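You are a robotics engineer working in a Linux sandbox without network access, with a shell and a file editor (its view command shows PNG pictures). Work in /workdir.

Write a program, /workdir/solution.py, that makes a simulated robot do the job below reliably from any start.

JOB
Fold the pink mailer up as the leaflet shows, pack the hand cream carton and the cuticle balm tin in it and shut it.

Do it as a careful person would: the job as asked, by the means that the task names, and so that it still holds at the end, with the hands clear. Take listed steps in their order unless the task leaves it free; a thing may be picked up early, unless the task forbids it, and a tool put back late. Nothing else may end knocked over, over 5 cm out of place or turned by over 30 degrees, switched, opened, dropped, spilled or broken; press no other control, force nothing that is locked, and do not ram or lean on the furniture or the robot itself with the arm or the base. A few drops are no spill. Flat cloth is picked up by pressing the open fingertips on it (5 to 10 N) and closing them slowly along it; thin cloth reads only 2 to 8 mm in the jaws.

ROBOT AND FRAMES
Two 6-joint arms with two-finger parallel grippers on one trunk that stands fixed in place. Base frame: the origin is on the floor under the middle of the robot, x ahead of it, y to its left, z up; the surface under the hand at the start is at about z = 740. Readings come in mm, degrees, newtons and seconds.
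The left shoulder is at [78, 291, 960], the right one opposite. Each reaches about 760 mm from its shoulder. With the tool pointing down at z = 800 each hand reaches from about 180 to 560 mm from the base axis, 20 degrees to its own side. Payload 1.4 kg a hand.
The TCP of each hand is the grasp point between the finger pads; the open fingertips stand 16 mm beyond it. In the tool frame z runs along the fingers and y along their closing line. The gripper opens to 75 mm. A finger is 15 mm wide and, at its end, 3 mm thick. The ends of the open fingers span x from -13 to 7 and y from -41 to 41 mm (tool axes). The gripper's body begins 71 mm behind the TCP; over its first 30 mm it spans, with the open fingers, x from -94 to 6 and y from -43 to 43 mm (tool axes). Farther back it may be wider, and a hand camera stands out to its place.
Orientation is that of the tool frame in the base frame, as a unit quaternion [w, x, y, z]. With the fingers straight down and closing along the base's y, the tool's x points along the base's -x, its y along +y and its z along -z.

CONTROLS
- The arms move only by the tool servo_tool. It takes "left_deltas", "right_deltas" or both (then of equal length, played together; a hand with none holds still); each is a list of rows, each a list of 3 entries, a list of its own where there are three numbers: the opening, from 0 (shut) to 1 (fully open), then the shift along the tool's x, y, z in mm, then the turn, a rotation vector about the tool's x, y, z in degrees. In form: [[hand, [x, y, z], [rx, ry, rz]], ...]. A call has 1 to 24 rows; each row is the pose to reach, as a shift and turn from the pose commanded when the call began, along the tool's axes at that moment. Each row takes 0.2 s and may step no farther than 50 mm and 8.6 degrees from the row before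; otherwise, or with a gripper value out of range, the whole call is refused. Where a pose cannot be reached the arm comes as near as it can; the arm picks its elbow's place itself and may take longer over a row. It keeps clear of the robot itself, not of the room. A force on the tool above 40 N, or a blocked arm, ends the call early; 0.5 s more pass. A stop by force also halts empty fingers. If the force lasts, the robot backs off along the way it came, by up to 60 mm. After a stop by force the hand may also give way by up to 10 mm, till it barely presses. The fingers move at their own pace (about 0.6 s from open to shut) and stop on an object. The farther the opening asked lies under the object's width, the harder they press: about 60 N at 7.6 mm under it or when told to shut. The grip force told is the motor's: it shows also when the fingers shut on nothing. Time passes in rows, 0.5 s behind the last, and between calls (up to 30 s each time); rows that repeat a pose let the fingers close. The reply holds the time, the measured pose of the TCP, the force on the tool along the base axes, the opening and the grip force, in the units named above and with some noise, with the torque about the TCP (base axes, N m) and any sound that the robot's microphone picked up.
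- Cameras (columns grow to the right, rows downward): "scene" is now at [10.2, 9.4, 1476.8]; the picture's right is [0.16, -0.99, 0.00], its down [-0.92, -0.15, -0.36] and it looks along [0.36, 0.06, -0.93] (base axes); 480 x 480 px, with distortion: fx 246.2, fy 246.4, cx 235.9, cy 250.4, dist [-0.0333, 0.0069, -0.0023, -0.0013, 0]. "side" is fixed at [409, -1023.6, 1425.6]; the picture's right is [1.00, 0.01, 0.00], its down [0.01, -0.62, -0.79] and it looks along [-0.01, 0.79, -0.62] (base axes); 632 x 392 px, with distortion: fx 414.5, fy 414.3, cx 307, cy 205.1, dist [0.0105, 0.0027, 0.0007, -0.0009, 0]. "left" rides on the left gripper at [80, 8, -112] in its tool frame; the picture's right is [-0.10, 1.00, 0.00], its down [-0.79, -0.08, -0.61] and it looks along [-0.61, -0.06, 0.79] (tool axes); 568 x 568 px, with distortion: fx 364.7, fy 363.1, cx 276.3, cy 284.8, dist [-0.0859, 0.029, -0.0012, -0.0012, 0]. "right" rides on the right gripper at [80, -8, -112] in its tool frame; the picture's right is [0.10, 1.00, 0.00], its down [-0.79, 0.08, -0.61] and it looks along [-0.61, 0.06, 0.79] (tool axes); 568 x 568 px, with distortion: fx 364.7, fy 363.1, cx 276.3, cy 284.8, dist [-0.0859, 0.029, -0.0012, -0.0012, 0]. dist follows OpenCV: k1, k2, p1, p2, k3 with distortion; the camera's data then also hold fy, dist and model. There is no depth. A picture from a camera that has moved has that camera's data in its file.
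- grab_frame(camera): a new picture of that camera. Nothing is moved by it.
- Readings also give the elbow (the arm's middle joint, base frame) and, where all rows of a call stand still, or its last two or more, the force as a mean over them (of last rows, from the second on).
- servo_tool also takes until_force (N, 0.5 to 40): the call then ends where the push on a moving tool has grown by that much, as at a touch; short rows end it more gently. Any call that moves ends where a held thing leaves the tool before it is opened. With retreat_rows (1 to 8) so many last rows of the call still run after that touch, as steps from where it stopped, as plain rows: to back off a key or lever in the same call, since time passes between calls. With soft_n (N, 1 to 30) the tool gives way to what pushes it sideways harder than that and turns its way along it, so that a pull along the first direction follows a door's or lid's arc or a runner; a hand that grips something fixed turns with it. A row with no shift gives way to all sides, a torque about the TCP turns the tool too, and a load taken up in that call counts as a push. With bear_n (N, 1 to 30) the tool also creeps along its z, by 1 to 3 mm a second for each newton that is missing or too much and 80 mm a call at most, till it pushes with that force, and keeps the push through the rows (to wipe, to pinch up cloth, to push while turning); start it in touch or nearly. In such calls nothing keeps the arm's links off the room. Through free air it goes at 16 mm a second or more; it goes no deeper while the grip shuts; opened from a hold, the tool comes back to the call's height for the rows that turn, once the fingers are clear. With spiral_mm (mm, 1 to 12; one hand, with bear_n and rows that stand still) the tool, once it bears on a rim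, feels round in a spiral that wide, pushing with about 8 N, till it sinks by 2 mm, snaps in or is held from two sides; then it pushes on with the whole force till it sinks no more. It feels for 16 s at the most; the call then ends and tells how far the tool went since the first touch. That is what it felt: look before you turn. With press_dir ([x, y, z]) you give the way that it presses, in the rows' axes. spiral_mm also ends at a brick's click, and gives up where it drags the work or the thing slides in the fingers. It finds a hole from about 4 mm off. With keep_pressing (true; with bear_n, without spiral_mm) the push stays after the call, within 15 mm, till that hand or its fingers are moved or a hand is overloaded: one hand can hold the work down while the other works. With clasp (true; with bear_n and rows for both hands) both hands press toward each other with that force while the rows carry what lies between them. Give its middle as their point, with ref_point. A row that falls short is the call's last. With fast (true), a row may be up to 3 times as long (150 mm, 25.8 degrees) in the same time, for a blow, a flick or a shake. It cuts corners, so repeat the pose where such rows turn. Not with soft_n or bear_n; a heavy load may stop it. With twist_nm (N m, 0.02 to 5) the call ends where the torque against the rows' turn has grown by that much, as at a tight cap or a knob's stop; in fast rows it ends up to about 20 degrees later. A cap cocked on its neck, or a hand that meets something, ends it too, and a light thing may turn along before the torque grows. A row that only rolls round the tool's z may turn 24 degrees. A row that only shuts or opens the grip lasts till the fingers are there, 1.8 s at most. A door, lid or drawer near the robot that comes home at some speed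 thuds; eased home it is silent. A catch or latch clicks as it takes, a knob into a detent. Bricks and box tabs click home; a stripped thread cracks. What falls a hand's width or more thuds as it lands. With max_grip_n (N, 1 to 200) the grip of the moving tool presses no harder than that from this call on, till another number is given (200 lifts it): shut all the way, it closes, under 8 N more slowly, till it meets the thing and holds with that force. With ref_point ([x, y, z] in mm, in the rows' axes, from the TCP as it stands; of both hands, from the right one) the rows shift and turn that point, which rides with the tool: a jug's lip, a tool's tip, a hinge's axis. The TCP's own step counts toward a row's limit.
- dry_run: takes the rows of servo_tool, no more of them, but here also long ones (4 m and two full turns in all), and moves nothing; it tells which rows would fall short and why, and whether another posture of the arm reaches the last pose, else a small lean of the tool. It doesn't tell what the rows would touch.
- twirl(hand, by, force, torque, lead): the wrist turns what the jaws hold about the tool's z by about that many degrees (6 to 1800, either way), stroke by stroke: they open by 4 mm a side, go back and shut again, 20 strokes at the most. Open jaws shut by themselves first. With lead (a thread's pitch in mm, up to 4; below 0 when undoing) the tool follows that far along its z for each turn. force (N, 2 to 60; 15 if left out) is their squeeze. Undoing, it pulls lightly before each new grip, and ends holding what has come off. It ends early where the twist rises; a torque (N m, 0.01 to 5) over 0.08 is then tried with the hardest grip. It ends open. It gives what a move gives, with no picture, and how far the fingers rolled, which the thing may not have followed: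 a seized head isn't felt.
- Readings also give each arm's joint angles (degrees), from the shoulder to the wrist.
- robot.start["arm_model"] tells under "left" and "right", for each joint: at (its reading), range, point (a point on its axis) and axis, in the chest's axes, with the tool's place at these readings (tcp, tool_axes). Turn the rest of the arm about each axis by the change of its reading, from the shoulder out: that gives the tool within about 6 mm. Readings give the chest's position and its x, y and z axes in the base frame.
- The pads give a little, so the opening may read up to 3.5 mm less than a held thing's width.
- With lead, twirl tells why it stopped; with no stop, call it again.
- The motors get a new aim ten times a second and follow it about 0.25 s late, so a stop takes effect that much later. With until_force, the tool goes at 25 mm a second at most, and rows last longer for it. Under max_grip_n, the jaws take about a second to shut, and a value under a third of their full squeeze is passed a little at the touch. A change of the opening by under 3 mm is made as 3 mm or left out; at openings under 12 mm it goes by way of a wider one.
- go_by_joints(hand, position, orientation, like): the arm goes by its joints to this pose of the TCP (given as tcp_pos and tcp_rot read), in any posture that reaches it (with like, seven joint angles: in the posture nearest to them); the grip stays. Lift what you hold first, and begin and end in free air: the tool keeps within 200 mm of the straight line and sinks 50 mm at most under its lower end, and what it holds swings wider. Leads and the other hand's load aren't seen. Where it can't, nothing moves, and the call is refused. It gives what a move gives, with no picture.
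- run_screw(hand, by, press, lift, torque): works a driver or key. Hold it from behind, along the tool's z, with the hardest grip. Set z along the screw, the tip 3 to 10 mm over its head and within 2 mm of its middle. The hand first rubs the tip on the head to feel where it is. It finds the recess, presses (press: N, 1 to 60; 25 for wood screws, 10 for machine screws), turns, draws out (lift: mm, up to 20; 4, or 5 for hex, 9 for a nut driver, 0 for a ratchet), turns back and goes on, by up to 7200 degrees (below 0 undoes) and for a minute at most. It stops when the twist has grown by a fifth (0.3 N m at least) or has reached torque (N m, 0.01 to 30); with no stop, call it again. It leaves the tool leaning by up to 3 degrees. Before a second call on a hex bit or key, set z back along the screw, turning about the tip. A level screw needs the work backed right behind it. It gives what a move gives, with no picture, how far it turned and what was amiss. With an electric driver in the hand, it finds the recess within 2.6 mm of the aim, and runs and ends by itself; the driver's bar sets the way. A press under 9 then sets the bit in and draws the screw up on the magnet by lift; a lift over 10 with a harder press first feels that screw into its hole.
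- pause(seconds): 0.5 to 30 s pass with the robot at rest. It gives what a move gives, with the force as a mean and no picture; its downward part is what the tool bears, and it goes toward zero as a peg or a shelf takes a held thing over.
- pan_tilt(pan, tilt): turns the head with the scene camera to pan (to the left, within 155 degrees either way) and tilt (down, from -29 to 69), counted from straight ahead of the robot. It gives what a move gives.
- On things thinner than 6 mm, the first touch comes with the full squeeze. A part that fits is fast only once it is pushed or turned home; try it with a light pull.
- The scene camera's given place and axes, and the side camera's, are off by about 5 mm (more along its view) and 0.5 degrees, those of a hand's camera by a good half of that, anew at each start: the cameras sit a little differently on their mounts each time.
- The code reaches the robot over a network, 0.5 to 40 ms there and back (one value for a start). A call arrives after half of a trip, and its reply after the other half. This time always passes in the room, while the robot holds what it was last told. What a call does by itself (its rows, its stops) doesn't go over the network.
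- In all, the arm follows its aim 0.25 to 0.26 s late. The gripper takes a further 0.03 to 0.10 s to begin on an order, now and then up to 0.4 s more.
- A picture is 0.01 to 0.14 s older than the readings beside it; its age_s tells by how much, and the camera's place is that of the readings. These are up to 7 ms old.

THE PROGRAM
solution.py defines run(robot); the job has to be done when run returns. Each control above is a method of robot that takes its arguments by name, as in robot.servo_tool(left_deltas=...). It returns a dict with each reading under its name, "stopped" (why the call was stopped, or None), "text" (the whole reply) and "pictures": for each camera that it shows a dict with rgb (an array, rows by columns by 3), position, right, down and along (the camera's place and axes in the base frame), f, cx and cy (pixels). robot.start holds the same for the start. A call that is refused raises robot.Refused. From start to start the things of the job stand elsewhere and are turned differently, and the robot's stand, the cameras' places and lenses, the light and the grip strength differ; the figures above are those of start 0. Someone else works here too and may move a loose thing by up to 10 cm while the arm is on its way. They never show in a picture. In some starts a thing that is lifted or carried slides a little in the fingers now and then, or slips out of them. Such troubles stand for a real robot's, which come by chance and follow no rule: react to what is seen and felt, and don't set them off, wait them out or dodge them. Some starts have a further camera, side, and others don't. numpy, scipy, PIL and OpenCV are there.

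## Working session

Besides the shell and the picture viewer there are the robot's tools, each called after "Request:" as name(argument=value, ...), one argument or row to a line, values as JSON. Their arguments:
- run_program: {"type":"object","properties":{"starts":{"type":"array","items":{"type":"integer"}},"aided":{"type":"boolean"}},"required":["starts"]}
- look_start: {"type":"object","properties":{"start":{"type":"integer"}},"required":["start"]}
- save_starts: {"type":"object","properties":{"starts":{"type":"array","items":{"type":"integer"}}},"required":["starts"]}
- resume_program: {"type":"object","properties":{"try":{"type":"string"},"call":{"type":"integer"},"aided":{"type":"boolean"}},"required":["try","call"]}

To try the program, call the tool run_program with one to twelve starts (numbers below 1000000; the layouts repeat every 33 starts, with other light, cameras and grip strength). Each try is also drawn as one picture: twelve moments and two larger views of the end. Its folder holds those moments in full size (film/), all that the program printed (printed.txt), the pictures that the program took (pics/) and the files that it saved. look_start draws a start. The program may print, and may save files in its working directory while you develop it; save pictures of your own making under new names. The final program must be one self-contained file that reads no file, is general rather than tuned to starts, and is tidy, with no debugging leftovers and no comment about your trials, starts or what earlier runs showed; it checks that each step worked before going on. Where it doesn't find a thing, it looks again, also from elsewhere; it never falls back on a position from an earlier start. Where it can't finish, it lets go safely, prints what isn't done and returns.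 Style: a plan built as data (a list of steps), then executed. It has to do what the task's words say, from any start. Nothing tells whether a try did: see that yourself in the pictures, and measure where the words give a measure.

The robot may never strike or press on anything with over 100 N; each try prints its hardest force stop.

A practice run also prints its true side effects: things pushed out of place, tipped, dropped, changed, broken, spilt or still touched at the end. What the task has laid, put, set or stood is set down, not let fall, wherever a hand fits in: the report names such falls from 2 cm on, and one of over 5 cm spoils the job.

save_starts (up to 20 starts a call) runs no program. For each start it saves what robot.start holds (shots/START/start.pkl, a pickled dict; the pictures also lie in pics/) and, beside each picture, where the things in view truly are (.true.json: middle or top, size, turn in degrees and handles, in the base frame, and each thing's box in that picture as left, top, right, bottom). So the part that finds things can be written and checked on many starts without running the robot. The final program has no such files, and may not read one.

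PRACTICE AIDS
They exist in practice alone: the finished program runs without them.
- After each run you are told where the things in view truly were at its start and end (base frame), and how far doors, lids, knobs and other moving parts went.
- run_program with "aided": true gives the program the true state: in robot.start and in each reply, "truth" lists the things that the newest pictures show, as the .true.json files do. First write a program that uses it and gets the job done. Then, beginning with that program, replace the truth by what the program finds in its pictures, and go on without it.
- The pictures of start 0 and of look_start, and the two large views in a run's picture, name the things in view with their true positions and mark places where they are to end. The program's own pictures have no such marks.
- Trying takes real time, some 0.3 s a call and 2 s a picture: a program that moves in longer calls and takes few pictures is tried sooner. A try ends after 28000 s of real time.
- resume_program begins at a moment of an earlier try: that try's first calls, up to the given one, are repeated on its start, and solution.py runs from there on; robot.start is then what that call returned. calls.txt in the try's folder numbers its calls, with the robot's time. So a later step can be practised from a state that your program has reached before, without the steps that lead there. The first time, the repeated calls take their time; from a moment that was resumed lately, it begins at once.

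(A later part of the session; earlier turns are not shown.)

```bash
cd /workdir; cat dev/act.py
```

```text
BASE={'left':np.array([60,300.,0]),'right':np.array([60,-300.,0])}; SIDE={'left':1,'right':-1}
WRIST=np.array([-44,0,-160.])
def reach(h,p): return np.linalg.norm((np.asarray(p)-BASE[h])[:2])
def radial(h,p,lean=None):
    d=unit((np.asarray(p)-BASE[h])*[1,1,0])
    if lean is None: lean=max(0,(reach(h,p)-400)/5+5)
    return frame(d*sd(lean)-[0,0,cd(lean)],-d)
def wrap(a): return (a+180)%360-180
DRAG_SPOTS=[(s*u,v,3) for s in (1,-1) for u,v in ((116,-88),(116,88),(125,0),(190,0),(106,183))]+[(0,255,3)]
def plan_drag(now,goal,edge=230):
    best=None; d=goal-now
    path=[F(now+d*t) for t in np.linspace(0,1,21)]
    for a in DRAG_SPOTS:
        for b in DRAG_SPOTS:
            if np.linalg.norm(np.subtract(a,b))<220: continue
            n=0; worst=0
            for f in path:
                P={'left':f.P(*a),'right':f.P(*b)}
                if P['left'][1]-P['right'][1]<120 or any(not 220<reach(h,p)<570 or p[0]<edge or p[1]*SIDE[h]<-80 for h,p in P.items()): break
                if np.linalg.norm(np.subtract(*[p+radial(h,p)@WRIST for h,p in P.items()]))<175: break
                n+=1; worst=max(worst,*[abs(reach(h,p)-350) for h,p in P.items()])
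            if n>1 and (best is None or n-worst/150>best[0]): best=(n-worst/150,(n-1)/20,{'left':a,'right':b})
    return best[1:]
def drag(B,now,goal,P=7,mu=.6):
    goal=now+(goal-now)*1.18; part,spots=plan_drag(now,goal); d=(goal-now)*part; f=F(now); print('drag',part,spots)
    B.move(**{h:[W(f.P(*a)+[0,0,40],radial(h,f.P(*a)),0),W(f.P(*a)+[0,0,4]),W(f.P(*a),f=[0,0,-P])] for h,a in spots.items()})
    ts=np.linspace(0,1,2+int(abs(d[2])/10)); ways={h:[] for h in HANDS}
    for t0,t1 in zip(ts,ts[1:]):
        for h,s in spots.items():
            a,b=F(now+d*t0).P(*s),F(now+d*t1).P(*s); push=np.array([0,0,-P])+mu*P*(b-a)/(np.linalg.norm(b-a)+2)
            ways[h]+=[W(f=push)]*int(t0==0)+[W(b,radial(h,b),f=push)]
    B.move(step=15,**ways)
    B.move(**{h:[W(B.tip(h)[0],f=[0,0,0]),W(B.tip(h)[0]+[0,0,40])] for h in HANDS})
class Crease:
    """frame on a crease: a along it toward the robot, o out into the flap, z up"""
    def __init__(s,f,at,out):
        s.o=f.P(*at,0); o=f.Q@[*out,0]; a=np.cross(o,[0,0,1]); s.Q=np.c_[a*np.sign(-a[0]),o,[0,0,1]]
    def P(s,*p): return s.o+s.Q@np.array(p,float)
    def V(s,*p): return s.Q@np.array(p,float)
    def R(s,lean,back=0): return frame(s.V(-sd(back),-sd(lean)*cd(back),-cd(lean)*cd(back)),s.V(1,0,0))
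    def inv(s,p): return s.Q.T@(p-s.o)
    def arc(s,t,r,push=0,off=4,R=None,w=0): return W(s.P(0,r*cd(t)+off*sd(t),1.5+r*sd(t)-off*cd(t)),R,w,s.V(0,-push*sd(t),push*cd(t)))
def lift_pose(C,d,z,t,w,g=None,f=None,n=1,back=0):
    R=C.R(-t,max(back,(t-8)*.3)); y=R[:,1]*np.sign(R[:,1]@C.Q[:,1])
    return W(C.P(0,-d,z)+y*w/2,R,w if g is None else g,f,n)
def edge_lift(B,h,C,width,d=9,roll=40,back=0):
    S=lambda *a,**k:lift_pose(C,*a,back=back,**k); w=min(75,width+d+3.5)
    B.move(**{h:[S(d,7,-2,w)]}); B.settle(h)
    B.move(**{h:[S(d,2,-2,w),S(d,2,-2,w,None,[0,0,-14])]})
    d-=2; wd=lambda t:width*np.sqrt(1-(d/width*sd(t))**2)+d*cd(t)
    B.move(**{h:[S(d+1,2,-2,width+d+1,0,n=3),S(d,2,-2,width+d,0,[0,0,-20],2)]+[S(d,3,t,wd(t),0) for t in (10,roll*.6,roll)]},step=18,kw=dict(max_grip_n=18))
    grip=B.r[h+'_grip_force']; print('  lift',h,grip,B.r[h+'_gripper_width'],wd(roll))
    B.move(**{h:[S(d,3,roll,wd(roll),75,n=3),S(d,3,roll,wd(roll),75,[0,0,0]),S(d-10,50,roll/2,75)]})
def hold(f,u,v,R,force=12): return [W(f.P(u,v,30),R,0),W(f.P(u,v,9),n=2),W(f.P(u,v,3),n=2),W(f=[0,0,-force])]
def unhold(B,h,up=60):
    p,R=B.goal[h]; return [W(f=[0,0,0]),W(p-R[:,2]*up)]
def easy(B,h,p,R):
    """R, leaned outward as far as the wrist needs at p"""
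    d=unit((np.asarray(p)-BASE[h])*[1,1,0]); ax=np.cross(d,[0,0,1]); q=B.qd[h]
    for a in range(0,70,3):
        Q=rodr(ax,np.radians(a))@R; q,e=B.solve(h,p,Q,q)
        if e<1 and q[3]<82: return Q
    return R
def via(B,h,p,R,w=None): return W(p,easy(B,h,p,R),w)
def fold_front(B,f,t=144):
    C=Crease(f,(0,-56.5),(0,-1))
    B.move(left=[W(C.P(0,95,50),C.R(50,5),0),W(C.P(0,75,5))],right=hold(f,-5,32,C.R(-30,12)),kw=dict(max_grip_n=200))
    ways=[C.arc(a,48-max(0,a-90)/9,3+a/60,R=C.R(50+a/8,5)) for a in np.linspace(20,t,7)]
    B.move(left=[W(C.P(0,56,5))]+ways+[W(f=[0,0,-10])],step=20); angles(B,'side'); show(B,f)
def fold_back(B,f,t=144):
    K=Crease(f,(0,56.5),(0,1)); e=lambda a:np.array([0,cd(a),sd(a)])
    tip=lambda t:K.P(*(63*e(t)+109.5*e(1.65*t)+42*e(1.8*t+17)))
    B.move(right=[W(K.P(0,258,45),K.R(52,3),0),W(K.P(0,240,6))],kw=dict(max_grip_n=200))
    B.move(right=[W(K.P(0,220,6))]+[W(tip(a)) for a in np.linspace(4,76,8)],step=20); angles(B,'side')
    B.call('pause',seconds=6)
    B.move(right=[W(tip(55)+K.V(0,20,20)),W(tip(40)+K.V(0,40,10)),W(K.P(0,200,120)),W(K.P(0,130,40),K.R(58,3))],step=25); angles(B,'side')
    B.move(right=[W(K.P(0,60,20))]+[K.arc(a,46,2+a/30,R=K.R(58-max(0,a-60)/6,5)) for a in np.linspace(45,t,6)]+[K.arc(t,46,10)],step=20); angles(B,'side','scene')
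    B.call('pause',seconds=9); angles(B,'side'); show(B,f)
    B.move(right=[K.arc(a,46) for a in np.linspace(130,60,4)]+[W(K.P(0,120,60))],step=20); angles(B,'side')
    C=Crease(f,(0,-56.5),(0,-1))
    B.move(left=[C.arc(a,46) for a in np.linspace(130,65,4)]+[W(C.P(0,60,100),C.R(30,5))],step=20); angles(B,'side')
def ang(x,name): return x[3+CREASES.index(name)]
def look_way(B,h,target,w=75):
    p=target-unit((target-BASE[h])*[1,1,0])*175+[0,0,150]
    return via(B,h,p,radial(h,p,4),w)
def plan_carry(B,now,goal,wall):
    best=(-1,)
    for h in HANDS:
        for sign in (1,-1):
            for u in (-45,45):
                q=np.array([0,50,60,70,90,0.]); n=0; ways=[]
                for t in np.linspace(0,1,13):
                    f=F(now+(goal-now)*t); p=f.P(u,-56.5-44*cd(wall),1.5+44*sd(wall)); R=f.R([0,cd(wall),-sd(wall)],[sign,0,0])
                    q,e=B.solve(h,p,R,q)
                    if e>1 or abs(q[5])>110 or q[3]>84 or unit(f.inv(BASE[h])[:2]-f.inv(p)[:2])[1]>.2: break
                    ways.append((p,R))
                score=len(ways)-(abs(q[5])/200 if len(ways)==13 else 0)
                if score>best[0]: best=(score,h,ways)
    return best[1:]
def carry(B,x,goal):
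    h,ways=plan_carry(B,x[:3],goal,ang(x,'front')); p,R=ways[0]; o=OTHER[h]; print('carry',h,len(ways))
    rest=np.array([250,330*SIDE[o],TABLE+150]); up=p-R[:,2]*70
    B.move(**{o:[via(B,o,rest,radial(o,rest,5))]}); B.jump(h,up+[0,0,30],easy(B,h,up+[0,0,30],R))
    B.move(**{h:[W(up,R,45),W(p,R,45),W(w=0,n=4)]},kw=dict(max_grip_n=25))
    B.move(**{h:[W(p+[0,0,1],R) for p,R in ways[1:]]},step=15); p,R=ways[-1]
    B.move(**{h:[W(w=45,n=2),W(p-R[:,2]*70)]})
    rest[1]*=-.7; B.jump(h,rest,radial(h,rest,5))
    x=x.copy(); x[:3]+=(goal-x[:3])*(len(ways)-1)/12; return x
UK={'left':-1,'right':1}
def put(x,**k):
    for n,a in k.items(): x[3+CREASES.index(n.replace('_',' '))]=a
def slant(f,k,lean,az):
    """the tool leaning out to side k, swung by az toward the front"""
    return f.R([-k*sd(lean)*cd(az),sd(lean)*sd(az),-cd(lean)],[-k*sd(az),-cd(az),0])
def hold_floor(B,h,f,force=12,u=5):
    k=UK[h]; R=f.R([-k*.24,.3,-1],[0,-1,0]); return [via(B,h,f.P(k*(u+25),-55,110),R,0),W(f.P(k*(u+10),-36,60),R)]+hold(f,k*u,-22,R,force)
EAR_LEAN={'front':[(0,40,55),(50,45,40),(100,55,20),(160,55,15)],'back':[(0,58,0),(50,55,10),(100,45,35),(160,35,60)]}
def fold_ear(B,h,wall,end=156):
    f=F(B.x); k=UK[h]; s=1 if wall=='back' else -1; Q,t=panel_frames(B.x)[wall]; a=Q[:,0]*k; n=Q[:,2]; o=t+Q@[k*90,s*(56.5+17),1.5]; tab=np.array(EAR_LEAN[wall]).T
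    def way(phi,r=38,push=0,up=0):
        m=a*sd(phi)-n*cd(phi); return W(o+r*(a*cd(phi)+n*sd(phi))+5*m+[0,0,up],slant(f,k,np.interp(phi,tab[0],tab[1]),np.interp(phi,tab[0],tab[2])),0,-push*m)
    B.move(**{h:[way(-10,90,up=90),way(-15,80),way(-15,42)]})
    for phis in ((0,25,50),(75,100),(120,140,end)):
        B.move(**{h:[way(p,push=1+p/80) for p in phis]},step=20); put(B.x,**{f'{h}_{wall}_ear':phis[-1]}); tell(B,B.x)
    B.call('pause',seconds=8); put(B.x,**{f'{h}_{wall}_ear':90})
    B.move(**{h:[way(p) for p in (135,110,85)]+[way(55,50),way(35,70,up=60)]},step=20); B.x=tell(B,B.x)
def nudge_walls(B,h):
    f=F(B.x); k=UK[h]; R=f.R([-k*.55,.36,-1],[0,-1,0])
    B.move(**{h:[W(f.P(k*150,-110,110),R,0),W(f.P(k*65,-115,60)),W(f.P(k*65,-100,48)),W(f.P(k*65,-72,50),f=f.Q@[0,2,0],n=4),W(n=2),W(f.P(k*65,-95,50),f=[0,0,0]),W(f.P(k*170,-100,110))]},step=25); put(B.x,front=85); tell(B,B.x)
    R=slant(f,k,66,6)
    B.move(**{h:[W(f.P(k*190,30,70),R),W(f.P(k*170,105,50)),W(f.P(k*75,105,38)),W(f.P(k*75,64,38),f=f.Q@[0,-2,0],n=5),W(n=2),W(f.P(k*75,85,38),f=[0,0,0]),W(f.P(k*170,85,50)),W(f.P(k*220,0,70))]},step=25); put(B.x,back=85); B.x=tell(B,B.x)
def fold_side(B,h):
    f=F(B.x); k=UK[h]; o=OTHER[h]; C=Crease(f,(k*93.3,25),(k,0)); e=lambda a:np.array([0,cd(a),sd(a)])
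    def way(t,psi,lean,w,push=0,back=45,r=48):
        R=C.R(lean,back); y=R[:,1]*np.sign(R[:,1]@C.Q[:,1]); m=e(psi-90)
        return W(C.P(*([0,0,1.5]+63*e(t)+r*e(psi)+4*m))+y*w/2,R,w,C.V(*-push*m))
    B.move(**{h:[W(C.P(20,160,60),C.R(50,10),0),W(C.P(0,145,10),n=3)]}); B.settle(h)
    B.move(**{h:[W(C.P(0,116,10)),way(5,30,50,0,1,10),way(25,50,45,0,2,15),way(45,70,35,30,2,22),way(65,90,30,62,2,30),way(88,115,25,62,2,35)]},step=20); put(B.x,**{h+'_outer':90,h+'_inner':25})
    B.move(**{h:[way(92,135,20,62,3,38),way(92,155,14,62,3,42),way(92,172,8,62,3)]},step=20); put(B.x,**{h+'_top':14,h+'_inner':77}); tell(B,B.x)
    B.move(**{h:[way(92,p,(225-p)/7,5-53*cd(p),3,45) for p in (190,208,225)]},step=15); put(B.x,**{h+'_top':70,h+'_inner':70}); tell(B,B.x); show(B,f,hands=[h])
    R=C.R(0,50); press=lambda P:np.r_[0,0,-P,np.cross(R@[.006,0,-.087],[0,0,-P])]
    B.move(**{h:[W(C.P(-17,-7,30),R,26,[0,0,0],4),W(w=18,n=3)]},kw=dict(max_grip_n=20)); B.settle(h); tell(B,B.x); show(B,f,hands=[h])
    B.move(**{h:[W(C.P(-17,-6,19),n=3),W(C.P(-17,-5,16),f=press(22)),W(n=2)]}); tell(B,B.x); show(B,f,hands=[h])
    n=B.clicks
    for attempt in range(5):
        B.move(**{h:[W(w=0,f=press(22)),W(n=6)]},kw=dict(max_grip_n=25)); put(B.x,**{h+'_top':90,h+'_inner':90}); tell(B,B.x); show(B,f,hands=[h])
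        if B.clicks>n: break
        B.move(**{h:[W(w=13),W(f=press(26)),W(n=5)]}); tell(B,B.x); show(B,f,hands=[h])
        if B.clicks>n: break
    B.move(**{h:[W(f=[0,0,0]),W(w=50,n=3),W(C.P(40,0,100))]},kw=dict(max_grip_n=200)); B.x=tell(B,B.x)
def lift_side(B,h):
    k=UK[h]; C=Crease(F(B.x),(k*163.1,-5),(k,0)); B.move(**{h:[W(C.P(0,30,110),C.R(2,24),75),W(C.P(0,30,40))]})
    edge_lift(B,h,C,60,9,42,24); B.move(**{h:[W(C.P(0,50,120),C.R(2,18))]}); put(B.x,**{h+'_inner':20}); B.x=tell(B,B.x)
def grasp_R(az,tilt=35):
    d=np.array([cd(az),sd(az),0]); return frame(d*sd(tilt)-[0,0,cd(tilt)],-d)
def pick(B,h,xy,az,width):
    R=grasp_R(az); p=np.array([*xy,TABLE+7]); w=min(75,width+26)
    B.move(**{h:[via(B,h,p+[0,0,110],R,w),W(p+[0,0,28],R)]}); B.settle(h)
    B.move(**{h:[W(p,n=2)]}); B.settle(h); B.move(**{h:[W(w=0,n=6)]},kw=dict(max_grip_n=25)); print('picked',B.r[h+'_gripper_width'],B.r[h+'_grip_force'])
    z=B.tip(h)[0][2]-TABLE; B.move(**{h:[via(B,h,p+[0,0,100],R)]}); return z
def pack(B,h,u,z,width):
    f=F(B.x); R=grasp_R(B.x[2]+90); k=UK[h]
    B.move(**{h:[W(f.P(k*150,-70,z+90),R),W(f.P(u,-35,z+82)),W(f.P(u,1,z+75))]}); B.settle(h)
    B.move(**{h:[W(f.P(u,1,z+15))]},step=20); B.settle(h)
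    B.move(**{h:[W(f.P(u,1,z+3),f=[0,0,-2],n=3),W(n=1)]}); show(B,f,hands=[h])
    B.move(**{h:[W(w=width+8,f=[0,0,0],n=3),W(f.P(u,0,z+35)),W(f.P(u,-50,120)),W(f.P(k*150,-90,130))]},step=25)
def hold_item(B,h,f,u,z,force=20):
    k=UK[h]; R=f.R([-k*.08,.85,-1],[0,-1,0])
    return [via(B,h,f.P(u+k*60,-100,130),R,0),W(f.P(u,-70,110),R),W(f.P(u,-15,z+35)),W(f.P(u,3,z+12),n=2),W(f.P(u,3,z+5),n=2),W(f=[0,0,-force])]
WING_LEAN=[(0,50,14),(50,50,18),(100,48,32),(160,46,48)]
def fold_wing(B,h,end=160):
    f=F(B.x); k=UK[h]; Q,t=panel_frames(B.x)['lid']; a=Q[:,0]*k; n=Q[:,2]; o=t+Q@[k*82,119.7+50,1.5]; tab=np.array(WING_LEAN).T
    def grip(phi,r,w,az=None,n_=1):
        az=phi if az is None else az; d=a*cd(az)+n*sd(az); p=o+r*(a*cd(phi)+n*sd(phi))+[0,0,4+max(0,r-25)*.6]
        return W(p,easy(B,h,p,frame(-d*sd(45)-[0,0,cd(45)],d)),w,None,n_)
    B.move(**{h:[grip(12,110,45),grip(5,70,45,12),grip(0,22,45,12),grip(5,22,0,12,4)]},kw=dict(max_grip_n=25))
    B.move(**{h:[grip(p,22,0) for p in (25,45,62)]+[W(n=3)]},step=20); put(B.x,**{f'{h}_wing':55}); tell(B,B.x); show(B,f,hands=[h])
    B.move(**{h:[W(w=50,n=3),grip(45,90,50)]}); put(B.x,**{f'{h}_wing':30}); tell(B,B.x)
    def way(phi,r=42,push=0,up=0):
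        m=a*sd(phi)-n*cd(phi); p=o+r*(a*cd(phi)+n*sd(phi))+5*m+[0,0,up]; R=slant(f,k,np.interp(phi,tab[0],tab[1]),np.interp(phi,tab[0],tab[2]))
        return W(p,easy(B,h,p,R),0,-push*m)
    B.move(**{h:[way(20,100),way(-5,75),way(0,46)]})
    for phis in ((25,50),(75,100),(120,140,end)):
        B.move(**{h:[way(p,push=1.5+p/90) for p in phis]},step=20); put(B.x,**{f'{h}_wing':phis[-1]}); tell(B,B.x); show(B,f,hands=[h])
    B.call('pause',seconds=8); put(B.x,**{f'{h}_wing':90})
    B.move(**{h:[way(p) for p in (135,110,85)]+[way(55,55),way(45,100)]},step=20); B.x=tell(B,B.x)
def on_tuck(x,lid,tuck,u,r,off=0):
    y=x.copy(); put(y,lid=lid,tuck=tuck); Q,t=panel_frames(y)['tuck']; return t+Q@[u,229.2+r,1.5-off],Q
def hold_ridge(B,h,f,force=20):
    k=UK[h]; R=f.R([-k*.6,.3,-1],[0,-1,0])
    return [via(B,h,f.P(k*140,-40,120),R,0),W(f.P(k*100,-14,85),R),W(f.P(k*92,-10,73),n=2),W(f.P(k*92,-10,67),n=2),W(f=[0,0,-force])]
def shut_lid(B,h):
    k=UK[h]; x=B.x.copy(); f=F(x); t0=ang(x,'tuck'); l0=ang(x,'lid'); r=36
    def tool(b,s): return f.R([-k*sd(s),cd(s)*sd(b),-cd(s)*cd(b)],[k,0,0])
    def grip(t,r,w,n=1,l=l0): return W(on_tuck(x,l,t,k*10,r)[0],tool(l+t,np.interp(l+t,[16,60],[40,25])),w,None,n)
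    a=grip(t0+10,100,60)
    B.move(**{h:[via(B,h,a['p']+f.Q@[k*90,-80,-10],a['R'],60),a,grip(t0+5,70,60),grip(t0,r-4,60),grip(t0,r-4,0,5)]},kw=dict(max_grip_n=25)); show(B,F(x),hands=[h])
    B.move(**{h:[grip(t0+(20-t0)*l/55,r-4,0,l=l) for l in (15,30,45,55)]+[W(n=4)]},step=20); put(B.x,lid=55); tell(B,B.x); show(B,F(x),hands=[h])
    l0=8; B.move(**{h:[grip(80-l,r-4,0,l=l) for l in (45,30,18,l0)]+[W(n=4)]},step=20); put(B.x,lid=8); put(B.x,tuck=80); tell(B,B.x); show(B,F(x),hands=[h])
    def way(l,t,b,ml=0,mt=0,off=2,w=36,s=15):
        P=lambda a,b:on_tuck(x,a,b,k*10,r,off)[0]; p=P(l,t); J=np.array([P(l+1,t)-p,P(l,t+1)-p])*180/np.pi
        R=tool(b,s); y=R[:,1]*np.sign(R[:,1]@f.Q@[0,cd(b),sd(b)])
        return W(p-y*(w/2+1.5),R,w,np.linalg.lstsq(J,[ml,mt],rcond=1e-3)[0])
    B.move(**{h:[way(l0,78,78,50,150,w=12,s=25),way(l0,88,72,50,180,w=24,s=22)]},step=10); tell(B,B.x); show(B,f,hands=[h])
    for l,t,b,ml,mt in ((10,100,60,50,200),(13,113,50,50,240),(30,115,45,100,240),(45,115,40,150,240),(58,115,38,150,240),(70,113,38,150,240)):
        B.move(**{h:[way(l,t,b,ml,mt)]},step=15); put(B.x,lid=l,tuck=t); tell(B,B.x); show(B,f,hands=[h])
        if l==13: save(B,'a',x=B.x)
    save(B,'b',x=B.x)
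    B.move(**{h:[way(72,104,38,100,100),way(70,98,38,off=6),W(f.P(k*10,-100,100))]},step=15); B.x=tell(B,B.x)
def vee(B,h,x,l,t,a,r,ml=0,mt=0,off=2,up=0,s=15):
    k=UK[h]; f=F(x); A,QA=on_tuck(x,l,0,-k*20,-a,off); C,QC=on_tuck(x,l,t,-k*20,r,off); y=unit(A-C); u=f.Q[:,0]
    d=np.cross(y,u); R=frame(d*cd(s)-k*u*sd(s),k*u); fc=mt/r; fa=max(0,ml-fc*(r+109.5*cd(t)))/(109.5-a)
    return W((A+C)/2-d*up,R,np.linalg.norm(A-C),fa*QA[:,2]+fc*QC[:,2])
def insert(B,h,part=0):
    x=B.x.copy(); f=F(x); l0,t0=ang(x,'lid'),ang(x,'tuck'); k=UK[h]; way=lambda *a,**kw:vee(B,h,x,*a,**kw)
    def hook(l,b,ml=0,w=72,a=20,off=2,up=0):
        T,Q=on_tuck(x,l,0,-k*20,0,off); m=max(l,b); R=f.R([-k*sd(25),cd(25)*sd(b),-cd(25)*cd(b)],[k,0,0])
        return W(T+f.Q@[0,a*sd(m)-w/2*cd(b),-a*cd(m)-w/2*sd(b)+up],R,w,Q[:,2]*ml/(109.5-a))
    if part==0:
      B.move(**{h:[hook(l0,15,off=14,up=45),hook(l0,12,off=10)]}); B.settle(h); tell(B,B.x)
      B.move(**{h:[hook(45,2,120,60),hook(55,-2,180,58)]},step=15); tell(B,B.x); show(B,f,hands=[h])
      for l,t,a,r,ml,mt in ((55,t0+12,20,38,180,110),(55,98,21,35,180,160),(56,112,22,33,180,190),(64,112,22,32,200,190),(73,110,22,31,230,190)):
        B.move(**{h:[way(l,t,a,r,ml,mt)]},step=15); tell(B,B.x); show(B,f,hands=[h])
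    B.move(**{h:[way(74,100,22,20,230,100),hook(74,16,230,36,22),hook(74,12,230,62,22)]},step=15); tell(B,B.x); show(B,f,hands=[h])
    B.move(**{h:[hook(82,14,300,62,22),hook(91,16,800,62,22),W(n=3)]},step=15); tell(B,B.x); show(B,f,hands=[h])
    B.call('pause',seconds=8); B.move(**{h:[hook(90,16,0,62,22),hook(90,16,0,62,22,up=70)]}); B.x=tell(B,B.x)
```

```bash
cd /workdir; cat dev/dbg.py; cat fake.py; cat go.sh mk.sh; cat mont.py; ls runs | tail -40
```

```text
import os,glob,time
def save(B,tag,**extra):
    d={k:v for k,v in B.__dict__.items() if k not in('rb','arm','r')}; d['arm']={h:a.__dict__ for h,a in B.arm.items()}; d['extra']=extra
    pickle.dump(d,open(f'state_{tag}.pkl','wb')); print('SAVED',tag,'call',B.calls)
def load(robot,path):
    d=pickle.load(open('/workdir/runs/'+path,'rb')); B=Bot.__new__(Bot); arms=d.pop('arm'); ex=d.pop('extra'); B.__dict__.update(d); B.rb=robot; B.r=dict(robot.start); B.arm={}
    for h in arms: B.arm[h]=Arm.__new__(Arm); B.arm[h].__dict__.update(arms[h])
    return B,ex
class F:
    def __init__(s,pose): s.o=np.array([pose[0],pose[1],TABLE]); s.Q=Rz(pose[2])
    def P(s,*p): return s.o+s.Q@np.array(p,float)
    def R(s,z,x): return s.Q@frame(z,x)
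    def inv(s,p): return s.Q.T@(p-s.o)
def show(B,f,tag='',hands=HANDS):
    print(B.calls,tag,*[f"{h[0]} at {f.inv(B.tip(h)[0])} err {f.Q.T@(B.tip(h)[0]-B.goal[h][0])} rot {np.degrees(R2rv(B.goal[h][1].T@B.tip(h)[1]))} F {-f.Q.T@B.r[h+'_wrist_force']} w {B.r[h+'_gripper_width']} g {B.r[h+'_grip_force']}" for h in hands])
def angles(B,*cams):
    T={}
    for cam in cams or ('side',):
        B.grab(cam)
        for t in B.r.get('truth',[]): T[t['name']]=t
    m=T.get('pink mailer',{}); print(B.calls,'  TRUE',m.get('centre'),m.get('yaw'),m.get('tilt'),{n[12:].replace('right ','R').replace('left ','L'):round(t['now']) for n,t in T.items() if 'now' in t and abs(t['now'])>.5})
def sd(a): return np.sin(np.radians(a))
def cd(a): return np.cos(np.radians(a))
def begin(robot,s):
    B=Bot(robot); cal,bp=pickle.load(open(f'/workdir/dev/cal{s}.pkl','rb'))
    for h in HANDS: B.arm[h].cal=cal[h]; B.goal[h]=B.tip(h)
    return B,F(bp),bp
OFF={32:np.array([.9,4.8,.3])}
def tpose(B,s=32,cam='side'):
    angles(B,cam); m=[t for t in B.r['truth'] if t['name']=='pink mailer'][0]
    return np.array([*m['centre'][:2],m['yaw']])+OFF[s]
def handview(B,h,sigma=(.7,.7,.7,1,1,1)):
    pic=B.grab(h); return make_view(pic,B.arm[h].camera(B.q7(h),B.arm[h].mount(B.r,pic)),sigma)
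def locate(B,h,bp,ang={}):
    if 'FAKE' in globals(): B.call('pause'); return bp
    x=np.r_[bp,[ang.get(c,0) for c in CREASES]]; r=fit_mailer(x,np.r_[8,8,3,np.zeros(16)],[handview(B,h)])
    print(B.calls,'locate',h,r['x'][:3]-bp,r['sigma'][:3],r['cams'][0],int(r['good'].sum()),r['seen'].sum()); return r['x'][:3]
def tips(B,h,f,tag=''):
    p,R=B.tip(h); y=R[:,1]*B.r[h+'_gripper_width']/2
    print(B.calls,tag,'tips',f.inv(p+y),f.inv(p-y),'rot',np.degrees(R2rv(B.goal[h][1].T@R)),'grip',B.r[h+'_grip_force'],'F',-f.Q.T@B.r[h+'_wrist_force'])
TN={'front':'front wall','back':'back wall','lid':'lid','tuck':'tuck flap'}
for s_ in ('left','right'): TN.update({s_+' '+a:s_+' '+b for a,b in (('front ear','front ear'),('back ear','back ear'),('outer','outer wall'),('top','wall top'),('inner','inner wall'),('wing','lid wing'))})
SHORT={c:''.join(w[0] for w in c.split()).upper() if ' ' in c else c for c in CREASES}
def truth_x(B,x,cams=('side','scene'),s=32):
    x=np.array(x,float)
    if 'FAKE' in globals(): return x
    T={}
    for cam in cams:
        B.grab(cam); T.update({t['name']:t for t in B.r.get('truth',[])})
    if 'pink mailer' in T: m=T['pink mailer']; p=np.array([*m['centre'][:2],m['yaw']])+OFF[s]; p[2]=x[2]+(p[2]-x[2]+180)%360-180; x[:3]=p
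    for i,c in enumerate(CREASES):
        if 'pink mailer '+TN[c] in T: x[3+i]=T['pink mailer '+TN[c]]['now']
    B.T=T; return x
def xs(x): return f'{x[:3]} '+' '.join(f'{SHORT[c]}{a:.0f}' for c,a in zip(CREASES,x[3:]) if abs(a)>1.5)
def tell(B,x,tag='',cams=('side',)):
    x=truth_x(B,x,cams); old=getattr(B,'told',x+9); print(B.calls,tag,x[:3],*[f'{SHORT[c]}{a:.0f}' for c,a,b in zip(CREASES,x[3:],old[3:]) if abs(a-b)>.8]); B.told=x.copy(); return x
def snap(B,x,tag):
    """both hands to their look poses; keeps the views with the truth"""
    B.move(**{h:[look_way(B,h,F(x).P(0,0,0))] for h in HANDS})
    if 'FAKE' in globals(): return x
    views=[(p,B.arm[h].camera(B.q7(h),B.arm[h].mount(B.r,p))) for h in HANDS for p in [B.grab(h)]]; T={t['name']:t for t in B.r.get('truth',[])}
    x=tell(B,x,tag,('side','scene')); pickle.dump((x,views,B.r['pictures']['scene']),open(f'snap_{tag}.pkl','wb')); return x
# kinematic dry check of solution.py: python3 fake.py START [statefile]
import sys,pickle,os,numpy as np
G={}; exec(open('/workdir/solution.py').read(),G); os.makedirs('/tmp/fk',exist_ok=True); os.chdir('/tmp/fk')
st=pickle.load(open(f'/workdir/shots/{sys.argv[1]}/start.pkl','rb')); JI=G['JI']
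class R:
    class Refused(Exception): pass
    def __init__(s):
        s.start=st; s.K={h:G['Kin'](st,h) for h in ('left','right')}; s.r=dict(st); s.r.update(text='t:',stopped=None); s.n=0; s.seen=set()
        s.q={h:np.array(st[h+'_joint angles'])[JI] for h in s.K}; s.c={h:G['pose'](st,h) for h in s.K}; s.t=0
        if len(sys.argv)>2:
            d=pickle.load(open('/workdir/runs/'+sys.argv[2],'rb')); s.q=dict(d['qc']); s.c=dict(d['cmd']); s.n=d['calls']; s.out(); s.n-=1; s.start=dict(s.r)
    def out(s):
        s.n+=1
        for h in s.K:
            p,Q=s.c[h]; j=np.zeros(7); j[JI]=s.q[h]; s.r.update({h+'_tcp_pos':list(p),h+'_tcp_rot':G['R2q'](Q),h+'_joint angles':list(j)})
        return dict(s.r)
    def check(s):
        c=[p+Q@[-44,0,-144] for p,Q in s.c.values()]; d=np.linalg.norm(c[0]-c[1])
        if d<150 and (s.n,'h') not in s.seen: s.seen.add((s.n,'h')); print('   ## hands close',s.n+1,round(d))
        for h,(p,Q) in s.c.items():
            pts=[[80+a,b,-112+c] for a in (-20,20) for b in (-20,20) for c in(-20,20)]+[[a,b,c] for a in (-94,6) for b in (-62,62) for c in (-71,-100)]+[[a,b,-200] for a in (-84,-4) for b in (-40,40)]
            X=p+np.array(pts)@Q.T
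            if ((X[:,0]<165)&(X[:,2]<850)).any() and (s.n,'p') not in s.seen: s.seen.add((s.n,'p')); print('   ## platform',s.n+1,h)
    def servo_tool(s,**k):
        c0=dict(s.c); n=len(k.get('left_deltas') or k['right_deltas']); assert n<=24; s.t+=.2*n+.5
        for i in range(n):
            for h in s.K:
                if h+'_deltas' not in k: continue
                g,d,r=k[h+'_deltas'][i]; p,Q=c0[h]; new=(p+Q@d,Q@G['rv2R'](np.radians(r)))
                a=np.degrees(np.linalg.norm(G['R2rv'](s.c[h][1].T@new[1]))); l=np.linalg.norm(new[0]-s.c[h][0])
                if l>50 or a>8.6: print('   ## step',s.n+1,h,i,l,a)
                s.c[h]=new; s.q[h]=s.K[h].ik(*new,s.q[h])[0]; s.r[h+'_gripper_width']=g*75 if g>0 else s.r[h+'_gripper_width']*.93
            s.check()
        return s.out()
    def go_by_joints(s,hand,position,orientation,like):
        s.c[hand]=(np.array(position),G['q2R'](orientation)); s.q[hand]=np.array(like)[JI]; s.check(); s.t+=2; return s.out()
    def __getattr__(s,n): return lambda **k:s.out()
def tp(B,*a,**k):
    B.call('pause'); return G.get('FAKE_POSE',np.array([350,70,-180.])).copy()
G['tpose']=tp; G['angles']=lambda B,*c:(B.call('pause'),{})[1]; G['show']=G['tips']=lambda *a,**k:None; G['FAKE']=True
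import cv2
def line(a,b,n): return np.linspace(a,b,n)
def parts(A,q,w):
    p,Q,P,X=A.true_fk(q,True)[:4]; t=p+Q@[0,0,16]; L={}
    fin=[];bar=[]
    for s in (1,-1):
        for z in (25,35,45,55,62): fin+=list(line([6,s*(w/2+3+.36*z),-z],[-10-.73*z,s*(w/2+3+.25*z),-z],5))
        bar+=list(line([6,s*(w/2+25),-67],[-94,s*(w/2+25),-67],10))+list(line([-94,s*(w/2+25),-67],[-94,s*w/2,-67],3))
    rail=[v for z in (-87,-105) for y in (-43,43) for v in line([6,y,z],[-94,y,z],10)]+[v for z in (-87,-105) for x in (6,-94) for v in line([x,-43,z],[x,43,z],9)]
    for n,pts,r in (('finger',fin,0),('bar',bar,2),('rail',rail,0),('cyl',[[-44,0,-z] for z in (130,160,190)],32),('cam',[[80,0,-128]],20),('stalk',line([0,0,-128],[60,0,-128],5),6)): L[n]=(t+np.array(pts,float)@Q.T,r)
    L['housing']=(P[4]-np.outer([10,35],X[4]),32); L['forearm']=(line(P[3],P[2],8),38); return L
found={}
def clear(B,h,q):
    if not hasattr(B,'x'): return
    T=G['panel_frames'](B.x); o=G['OTHER'][h]; other=parts(B.arm[o],B.qd[o],B.w[o])
    for a,(p,r) in parts(B.arm[h],q,B.w[h]).items():
        for b,(p2,r2) in other.items():
            d=np.linalg.norm(p[:,None]-p2,axis=2).min()-r-r2
            if d<12: k=(B.calls+1,h[0],a,'O'+b); found[k]=min(found.get(k,99),d)
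    for part,(pts,r) in parts(B.arm[h],q,B.w[h]).items():
        for name,(Q,t) in T.items():
            l=(pts-t)@Q; poly=np.array(G['PANELS'][name][3],np.float32); near=np.abs(l[:,2]-1.5)<r+8
            for a in l[near]:
                d=np.hypot(max(0,-cv2.pointPolygonTest(poly,(float(a[0]),float(a[1])),True)),a[2]-1.5)-r-1.5
                if d<4: k=(B.calls+1,h[0],part,G['SHORT'].get(name,name)); found[k]=min(found.get(k,9),d)
        if pts[:,2].min()-r<742: found[(B.calls+1,h[0],part,'table')]=pts[:,2].min()-r-740
j0=G['Bot'].jac
def jac(B,h,q): clear(B,h,q); return j0(B,h,q)
G['Bot'].jac=jac
import atexit
def rep():
    for c in sorted({k[:2] for k in found}): print('   ~~',*c,*[f'{k[2]}/{k[3]} {d:.0f}' for k,d in found.items() if k[:2]==c])
atexit.register(rep)
r=R(); G['run'](r); print('fake ok, calls',r.n,'time',round(r.t))
#!/bin/bash
cd /workdir; ./mk.sh dev/e1.py && python3 fake.py "$@" 2>&1 | grep 'Error\|Unreach\|~~ \|##\|fake ok\|SAVED\|line .*, in [a-z_]*$' | grep -v 'in <module>\|in move\|\^\^' | tail -n 25
#!/bin/bash
cd /workdir; cat dev/base.py dev/kin.py dev/cam.py dev/flat.py dev/arm.py dev/mot.py dev/model.py dev/dbg.py dev/act.py "$@" > solution.py; python3 -c "import ast;ast.parse(open('solution.py').read())"
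import sys,glob
from PIL import Image,ImageDraw
# mont.py dir pattern cols scale x0 y0 x1 y1 [first last]
d,pat,cols,sc=sys.argv[1],sys.argv[2],int(sys.argv[3]),float(sys.argv[4]); box=tuple(map(int,sys.argv[5:9])) if len(sys.argv)>8 and sys.argv[7]!='0' else None
fs=[f for f in sorted(glob.glob(f'runs/{d}/pics/*{pat}.png')) if '/000_' not in f]
if len(sys.argv)>9: fs=[fs[int(i)] for i in sys.argv[9].split(',')] if ',' in sys.argv[9] else eval('fs['+sys.argv[9]+']')
ims=[Image.open(f).crop(box) if box else Image.open(f) for f in fs]; ims=[i.resize((int(i.width*sc),int(i.height*sc)),Image.LANCZOS) for i in ims]
w=max(i.width for i in ims);h=max(i.height for i in ims); W=Image.new('RGB',(w*cols,h*((len(ims)+cols-1)//cols)))
for k,(i,f) in enumerate(zip(ims,fs)): ImageDraw.Draw(i).text((3,3),f.split('/')[-1][:-4],fill=(0,255,255)); W.paste(i,(k%cols*w,k//cols*h))
W.save('v.png'); print(W.size,len(fs))
018_start32
019_start32
020_start32
021_start32
022_start32
023_start32
024_start32
025_start32
026_start32
027_start32
028_start32
029_start32
030_start32
031_start32
032_start32
033_start32
034_start32
035_start32
036_start32
037_start32
038_start32
039_start32
040_start32
041_start32
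042_start32
043_start32
044_start32
045_start32
046_start32
047_start32
048_start32
049_start32
050_start32
051_start32
052_start32
053_start32
054_start32
055_start32
056_start32
057_start32
```

```bash
cd /workdir; cat dev/mot.py; cat dev/model.py | head -100
```

```text
HANDS=('left','right'); OTHER={'left':'right','right':'left'}
KP=np.array([80,80,80,10,10,10.])
class Unreachable(Exception): pass
def slerp(R0,R1,f): return R0@rv2R(f*R2rv(R0.T@R1))
def W(p=None,R=None,w=None,f=None,n=1): return dict(p=p,R=R,w=w,f=f,n=n)
def wrench(f): return np.r_[f,np.zeros(6-len(f))].astype(float)
class Bot:
    clicks=0
    def __init__(s,robot):
        s.rb=robot; s.r=dict(robot.start); s.arm={h:Arm(robot.start,h) for h in HANDS}; s.calls=0
        s.cmd={h:pose(s.r,h) for h in HANDS}; s.w={h:min(75,s.r[h+'_gripper_width']) for h in HANDS}; s.f={h:np.zeros(6) for h in HANDS}
        s.qd={h:s.q(h) for h in HANDS}; s.qc=dict(s.qd); s.qf=dict(s.qd); s.dir={h:np.zeros(6) for h in HANDS}; s.goal={h:s.tip(h) for h in HANDS}
    def call(s,name,**kw):
        r=getattr(s.rb,name)(**kw); s.calls+=1; s.r.update(r); s.clicks+=r['text'].count('click'); return r
    def q(s,h): return s.arm[h].joints(s.r)
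    def q7(s,h):
        q=s.q(h); return np.r_[q,np.clip((s.qc[h]-q)[0]/.15,-1,1)]
    def tip(s,h):
        q=s.q7(h); p,R=s.arm[h].true_fk(q[:6],lag=q[6]); return p+R@TIP,R
    def force(s,h):
        q=s.q(h); J=s.jac(h,q); return np.linalg.lstsq(J.T,KP*np.radians(s.qc[h]-q-BIAS),rcond=None)[0]
    def jac(s,h,q):
        p,R,P,X=s.arm[h].fk(q,True); return np.r_[np.cross(X,p+R@TIP-P).T/1000,X.T]
    def solve(s,h,p,R,q0=None):
        return s.arm[h].true_ik(np.asarray(p,float)-R@TIP,R,s.qd[h] if q0 is None else q0,1.5)
    def jump(s,h,p,R):
        q,e=s.solve(h,p,R)
        if e>1:
            q0=np.array([0,50,60,70,90,0.]); q,e=s.solve(h,p,R,q0)
        if e>1: raise Unreachable(('jump',h,p,q,e))
        c=s.arm[h].fk(q); like=np.zeros(7); like[JI]=q
        s.call('go_by_joints',hand=h,position=c[0].tolist(),orientation=R2q(c[1]),like=like.tolist())
        s.cmd[h]=c; s.qd[h]=s.qc[h]=s.qf[h]=q; s.dir[h]=np.zeros(6); s.goal[h]=(np.array(p,float),R); s.f[h]=np.zeros(6)
    def move(s,step=30,kw={},**ways):
        Q={h:[] for h in ways}
        for k in range(max(map(len,ways.values()))):
            legs={}; n=1
            for h,L in ways.items():
                a=(*s.goal[h],s.w[h],s.f[h]); w=L[k] if k<len(L) else W()
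                b=(a[0] if w['p'] is None else np.array(w['p'],float),a[1] if w['R'] is None else w['R'],a[2] if w['w'] is None else w['w'],a[3] if w['f'] is None else wrench(w['f']))
                legs[h]=a,b; df=np.abs(b[3]-a[3])
                n=max(n,w['n'],int(np.ceil(max(np.linalg.norm(b[0]-a[0])/step,np.degrees(np.linalg.norm(R2rv(a[1].T@b[1])))/min(6,step/3))+np.linalg.norm(df[:3])/5-1e-6)))
            for h,(a,b) in legs.items():
                for t in np.arange(1,n+1)/n:
                    p,w,f=[a[i]+(b[i]-a[i])*t for i in (0,2,3)]; R=slerp(a[1],b[1],t)
                    q,e=s.solve(h,p,R)
                    if e>1: raise Unreachable((h,p,q,e))
                    qf=q+np.degrees(s.jac(h,q).T@f/KP)
                    s.dir[h]=np.clip(s.dir[h]+(qf-s.qf[h])/.25,-1,1); s.qd[h]=q; s.qf[h]=qf; s.goal[h]=(p,R); s.w[h]=w; s.f[h]=f
                    Q[h].append((s.arm[h].clip(qf+BIAS+(FRICTION+[.12,0,0,0,0,0])*s.dir[h]),w))
        return s.send(Q,**kw)
    def split(s,Q):
        out={h:[] for h in Q}; last={h:s.qc[h] for h in Q}
        for rows in zip(*Q.values()):
            ends=[(s.arm[h].fk(last[h]),s.arm[h].fk(q)) for h,(q,_) in zip(Q,rows)]
            n=1+int(max(max(np.linalg.norm(a[0]-b[0])/46,np.degrees(np.linalg.norm(R2rv(a[1].T@b[1])))/8) for a,b in ends))
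            for h,(q,w) in zip(Q,rows):
                out[h]+=[(last[h]+(q-last[h])*k/n,w) for k in range(1,n+1)]; last[h]=q
        return out
    def send(s,Q,**kw):
        while True:
            Q=s.split(Q); n=min(24,len(next(iter(Q.values())))); args={}
            if not n: return
            for h in Q:
                p0,R0=s.cmd[h]; args[h+'_deltas']=[]
                for q,w in Q[h][:n]:
                    p,R=s.cmd[h]=s.arm[h].fk(q); s.qc[h]=q
                    args[h+'_deltas'].append([float(np.clip(w/75,0,1)),(R0.T@(p-p0)).tolist(),np.degrees(R2rv(R0.T@R)).tolist()])
            r=s.call('servo_tool',**args,**kw)
            odd=[l for l in r['text'].split('\n') if not l.startswith(('t:','left_','right_','chest','head','left joints','right joints','stops so'))]
            if odd or r['stopped']: print('  !!',s.calls,odd)
            if r['stopped']:
                Q={h:Q.get(h) or [(s.qc[h],s.w[h])]*len(next(iter(Q.values()))) for h in HANDS}
                for h in Q: s.cmd[h]=pose(s.r,h); s.qc[h]=s.q(h)
                if 'left the tool' not in r['stopped']:
                    for h in Q: s.qd[h]=s.qf[h]=s.q(h); s.goal[h]=s.tip(h); s.f[h]=np.zeros(6)
                    return r['stopped']
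                n=max(0,int(re.search(r'in row (\d+)',r['text']).group(1))-1)
            Q={h:rows[n:] for h,rows in Q.items()}
    def settle(s,*hands,tol=1.2,tries=4):
        for _ in range(tries):
            Q={}
            for h in hands:
                if np.linalg.norm(s.tip(h)[0]-s.goal[h][0])<tol: continue
                q=s.q7(h); e=s.qd[h]-q[:6]; e[0]+=q[6]*s.arm[h].cal[12]; lag=s.qc[h]-q[:6]-BIAS
                new=np.where(e*lag>0,np.maximum(np.abs(lag),.7*FRICTION)*np.sign(e),.8*FRICTION*np.sign(e))+q[:6]+e+BIAS
                big=np.abs(e)>[.08,.1,.12,.2,.2,.4]
                s.dir[h]=np.where(big,np.sign(e),s.dir[h]); Q[h]=[(np.where(big,new,s.qc[h]),s.w[h])]
            if not Q: return
            s.send(Q)
    def grab(s,cam): return s.call('grab_frame',camera=cam)['pictures'][cam]
HALF_T=1.5
def mirror(pts): return [(-u,v) for u,v in pts]
def whole(pts): return pts+mirror(pts)[::-1]
# name: parent, a point of the crease, the way from the crease into the panel, outline
PANELS={'floor':(None,None,None,whole([(93.3,-56.5),(93.3,56.5)])),
 'front':('floor',(0,-56.5),(0,-1),whole(arc(0,-119,10,75,0,4)+[(90,-119),(90,-56.5)])),
 'back':('floor',(0,56.5),(0,1),whole([(90,56.5),(90,119.7)])),
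 'lid':('back',(0,119.7),(0,1),whole([(82,119.7),(82,229.2)])),
 'tuck':('lid',(0,229.2),(0,1),whole([(78,229.2)]+arc(58,265,20,0,90,4)))}
EAR=[(90,117),(118,115.3),(142,101.7),(142,63.5),(138.5,60),(90,60)]
for side,k in (('left',-1),('right',1)):
    for name,parent,at,pts in (('front ear','front',90,[(u,-v) for u,v in EAR]),('back ear','back',90,EAR),
        ('outer','floor',93.3,[(93.3,-58),(156.3,-58),(156.3,58),(93.3,58)]),
        ('top',side+' outer',156.3,[(156.3,-54),(163.1,-54),(163.1,54),(156.3,54)]),
        ('inner',side+' top',163.1,[(163.1,-54),(223,-51.5),(223,51.5),(163.1,54)]),
        ('wing','lid',82,[(82,121.5),(90,122.5),(100,126.2),(114.2,137),(125.7,151.2),(136,169.5),(136,203),(82,221)])):
        PANELS[side+' '+name]=(parent,(k*at,0),(k,0),[(k*u,v) for u,v in pts])
CREASES=list(PANELS)[1:]
def panel_frames(x):
    """x: the floor's x, y, yaw and the crease angles -> each panel's rotation and shift from blank coordinates"""
    T={'floor':(Rz(x[2]),np.array([x[0],x[1],TABLE]))}
    for name,a in zip(CREASES,x[3:]):
        parent,at,out,_=PANELS[name]; R,t=T[parent]; o=np.array([*at,HALF_T]); Q=rodr([out[1],-out[0],0],np.radians(a))
        T[name]=(R@Q,t+R@(o-Q@o))
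    return T
def rim_samples(step=5):
    S=[]
    for i,(name,(_,_,_,pts)) in enumerate(PANELS.items()):
        L=np.array(pts,float); area=np.sum(L[:,0]*np.roll(L[:,1],-1)-L[:,1]*np.roll(L[:,0],-1))
        P,N=edge_samples([L if area>0 else L[::-1]],step,2.5); S+=[np.c_[P,N,np.full(len(P),i)]]
    return np.vstack(S)
RIM=rim_samples()
def place(x,P,idx):
    T=list(panel_frames(x).values()); R=np.array([t[0] for t in T])[idx]; t=np.array([t[1] for t in T])[idx]
    return np.einsum('nij,nj->ni',R,P)+t
def first_hit(x,origin,dirs,skip):
    """distance (in lengths of dirs) to the first panel along each ray, leaving out the ray's own panel"""
    best=np.full(len(dirs),np.inf)
    for i,(name,(R,t)) in enumerate(panel_frames(x).items()):
        o=R.T@(origin-t); d=dirs@R; L=np.array(PANELS[name][3],float)
        for z in (0,2*HALF_T):
            k=(z-o[2])/np.where(np.abs(d[:,2])<1e-9,1e-9,d[:,2]); p=o[:2]+d[:,:2]*k[:,None]; inside=np.zeros(len(d),bool)
            for a,b in zip(L,np.roll(L,-1,0)):
                if a[1]!=b[1]: inside^=((a[1]>p[:,1])!=(b[1]>p[:,1]))&(p[:,0]<a[0]+(p[:,1]-a[1])*(b[0]-a[0])/(b[1]-a[1]))
            best=np.where(inside&(k>0)&(skip!=i),np.minimum(best,k),best)
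    return best
def visible_rim(x,pic,cam):
    """rim points seen from a camera: blank coordinates, panel, image normal, and whether other card lies behind them"""
    idx=RIM[:,4].astype(int); zero=np.zeros((len(RIM),1)); P=np.c_[RIM[:,:2],zero]; N=np.c_[RIM[:,2:4],zero]
    X=place(x,P,idx); a=project(pic,X,cam); t=project(pic,place(x,P+np.cross([0,0,1],N),idx),cam)-a; scale=np.linalg.norm(t,axis=1)
    m=np.c_[t[:,1],-t[:,0]]/(scale[:,None]+1e-9); m*=np.sign(((project(pic,place(x,P+N*5,idx),cam)-a)*m).sum(1))[:,None]
    P[:,2]=2*HALF_T*(((project(pic,place(x,P+[0,0,2*HALF_T],idx),cam)-a)*m).sum(1)>0)
    X=place(x,P,idx); a=project(pic,X,cam); h,w=pic['rgb'].shape[:2]; depth=(X-cam[0])@cam[1][:,2]
    ok=(depth>30)&(a[:,0]>4)&(a[:,0]<w-4)&(a[:,1]>4)&(a[:,1]<h-4)&(scale*depth/pic['f']>.3)
    P,idx,m,a,X,depth=[v[ok] for v in (P,idx,m,a,X,depth)]
    if not len(P): return P,idx,m,np.zeros(0,bool)
    seen=first_hit(x,cam[0],X-cam[0],idx)>1-1/depth
    behind=np.minimum(*[first_hit(x,cam[0],rays(pic,a+m*k,cam),idx) for k in (2.5,6)])
    ok=seen&(behind>depth+8)
    return P[ok],idx[ok],m[ok],np.isfinite(behind[ok])
def nudged(cam,d): return cam[0]+d[:3],rv2R(d[3:]/300)@cam[1]
def match_rim(x,view,cam,reach):
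    pic=view['pic']; P,idx,m,inner=visible_rim(x,pic,cam)
    if not len(P): return P,idx,m,m,np.zeros(0)
    a=project(pic,place(x,P,idx),cam); s=np.arange(-reach-2,reach+2.1,.5); px=a[:,None]+m[:,None]*s[None,:,None]
    pink,val=[sample(view[k],px) for k in ('pink','val')]; v0,v1=val[:,:-6],val[:,6:]
    outer=(pink[:,:-6]-pink[:,6:])/.035*(v1>.35*v0)
    shade=np.abs(v0-v1)/(v0+v1)/.02*(np.minimum(pink[:,:-6],pink[:,6:])>view['level'])
    g=np.nan_to_num(np.where(inner[:,None],shade,outer))
    k=np.clip((g*(1-.4*(s[3:-3]/reach)**2)).argmax(1),1,g.shape[1]-2); i=np.arange(len(k)); g0,g1,g2=g[i,k-1],g[i,k],g[i,k+1]
    off=s[k+3]+.5*np.clip(.5*(g0-g2)/np.minimum(g0-2*g1+g2,-1e-6),-1,1)
    return P,idx,m,a+m*off[:,None],(g1>1)*np.where(inner,.3,1)
def make_view(pic,cam,sigma):
    pink=cv2.GaussianBlur(pinkness(pic['rgb']),(0,0),.8)
    return dict(pic=pic,cam=cam,sigma=np.array(sigma,float),pink=pink,val=cv2.GaussianBlur(pic['rgb'].astype(np.float32).mean(-1),(0,0),.8),level=.05)
def fit_mailer(x0,sigma,views,reaches=(16,10,6,3,3)):
    n=len(x0); sig=np.r_[sigma,np.concatenate([v['sigma'] for v in views])]; y0=np.r_[x0,np.zeros(6*len(views))]; y=y0.copy(); free=np.flatnonzero(sig>0)
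    for reach in reaches:
        M=[match_rim(y[:n],v,nudged(v['cam'],y[n+6*i:n+6*i+6]),reach) for i,v in enumerate(views)]
        def res(y): return np.concatenate([((project(v['pic'],place(y[:n],P,idx),nudged(v['cam'],y[n+6*i:n+6*i+6]))-e)*m).sum(1) for i,(v,(P,idx,m,e,_)) in enumerate(zip(views,M))])
        r=res(y); J=np.array([(res(y+.01*np.eye(len(y))[k])-r)/.01 for k in free]).T; w0=np.concatenate([m[4] for m in M]); d=np.zeros(len(free))
        for _ in range(5):
            w=w0/(1+((r+J@d)/(reach/5))**2)/(reach/2)**2; H=J.T@(J*w[:,None])+np.diag(1/sig[free]**2)
            d=-np.linalg.solve(H,J.T@(w*r)+(y-y0)[free]/sig[free]**2)
        y[free]+=d
    good=(w0>0)&(np.abs(r+J@d)<1.5); idx=np.concatenate([m[1] for m in M]); sd_=np.zeros(len(y)); sd_[free]=np.sqrt(np.diag(np.linalg.inv(H)))
    return dict(x=y[:n],sigma=sd_[:n],cams=y[n:].reshape(-1,6),good=np.bincount(idx,good,len(PANELS)),seen=np.bincount(idx,minlength=len(PANELS)),M=M)
```

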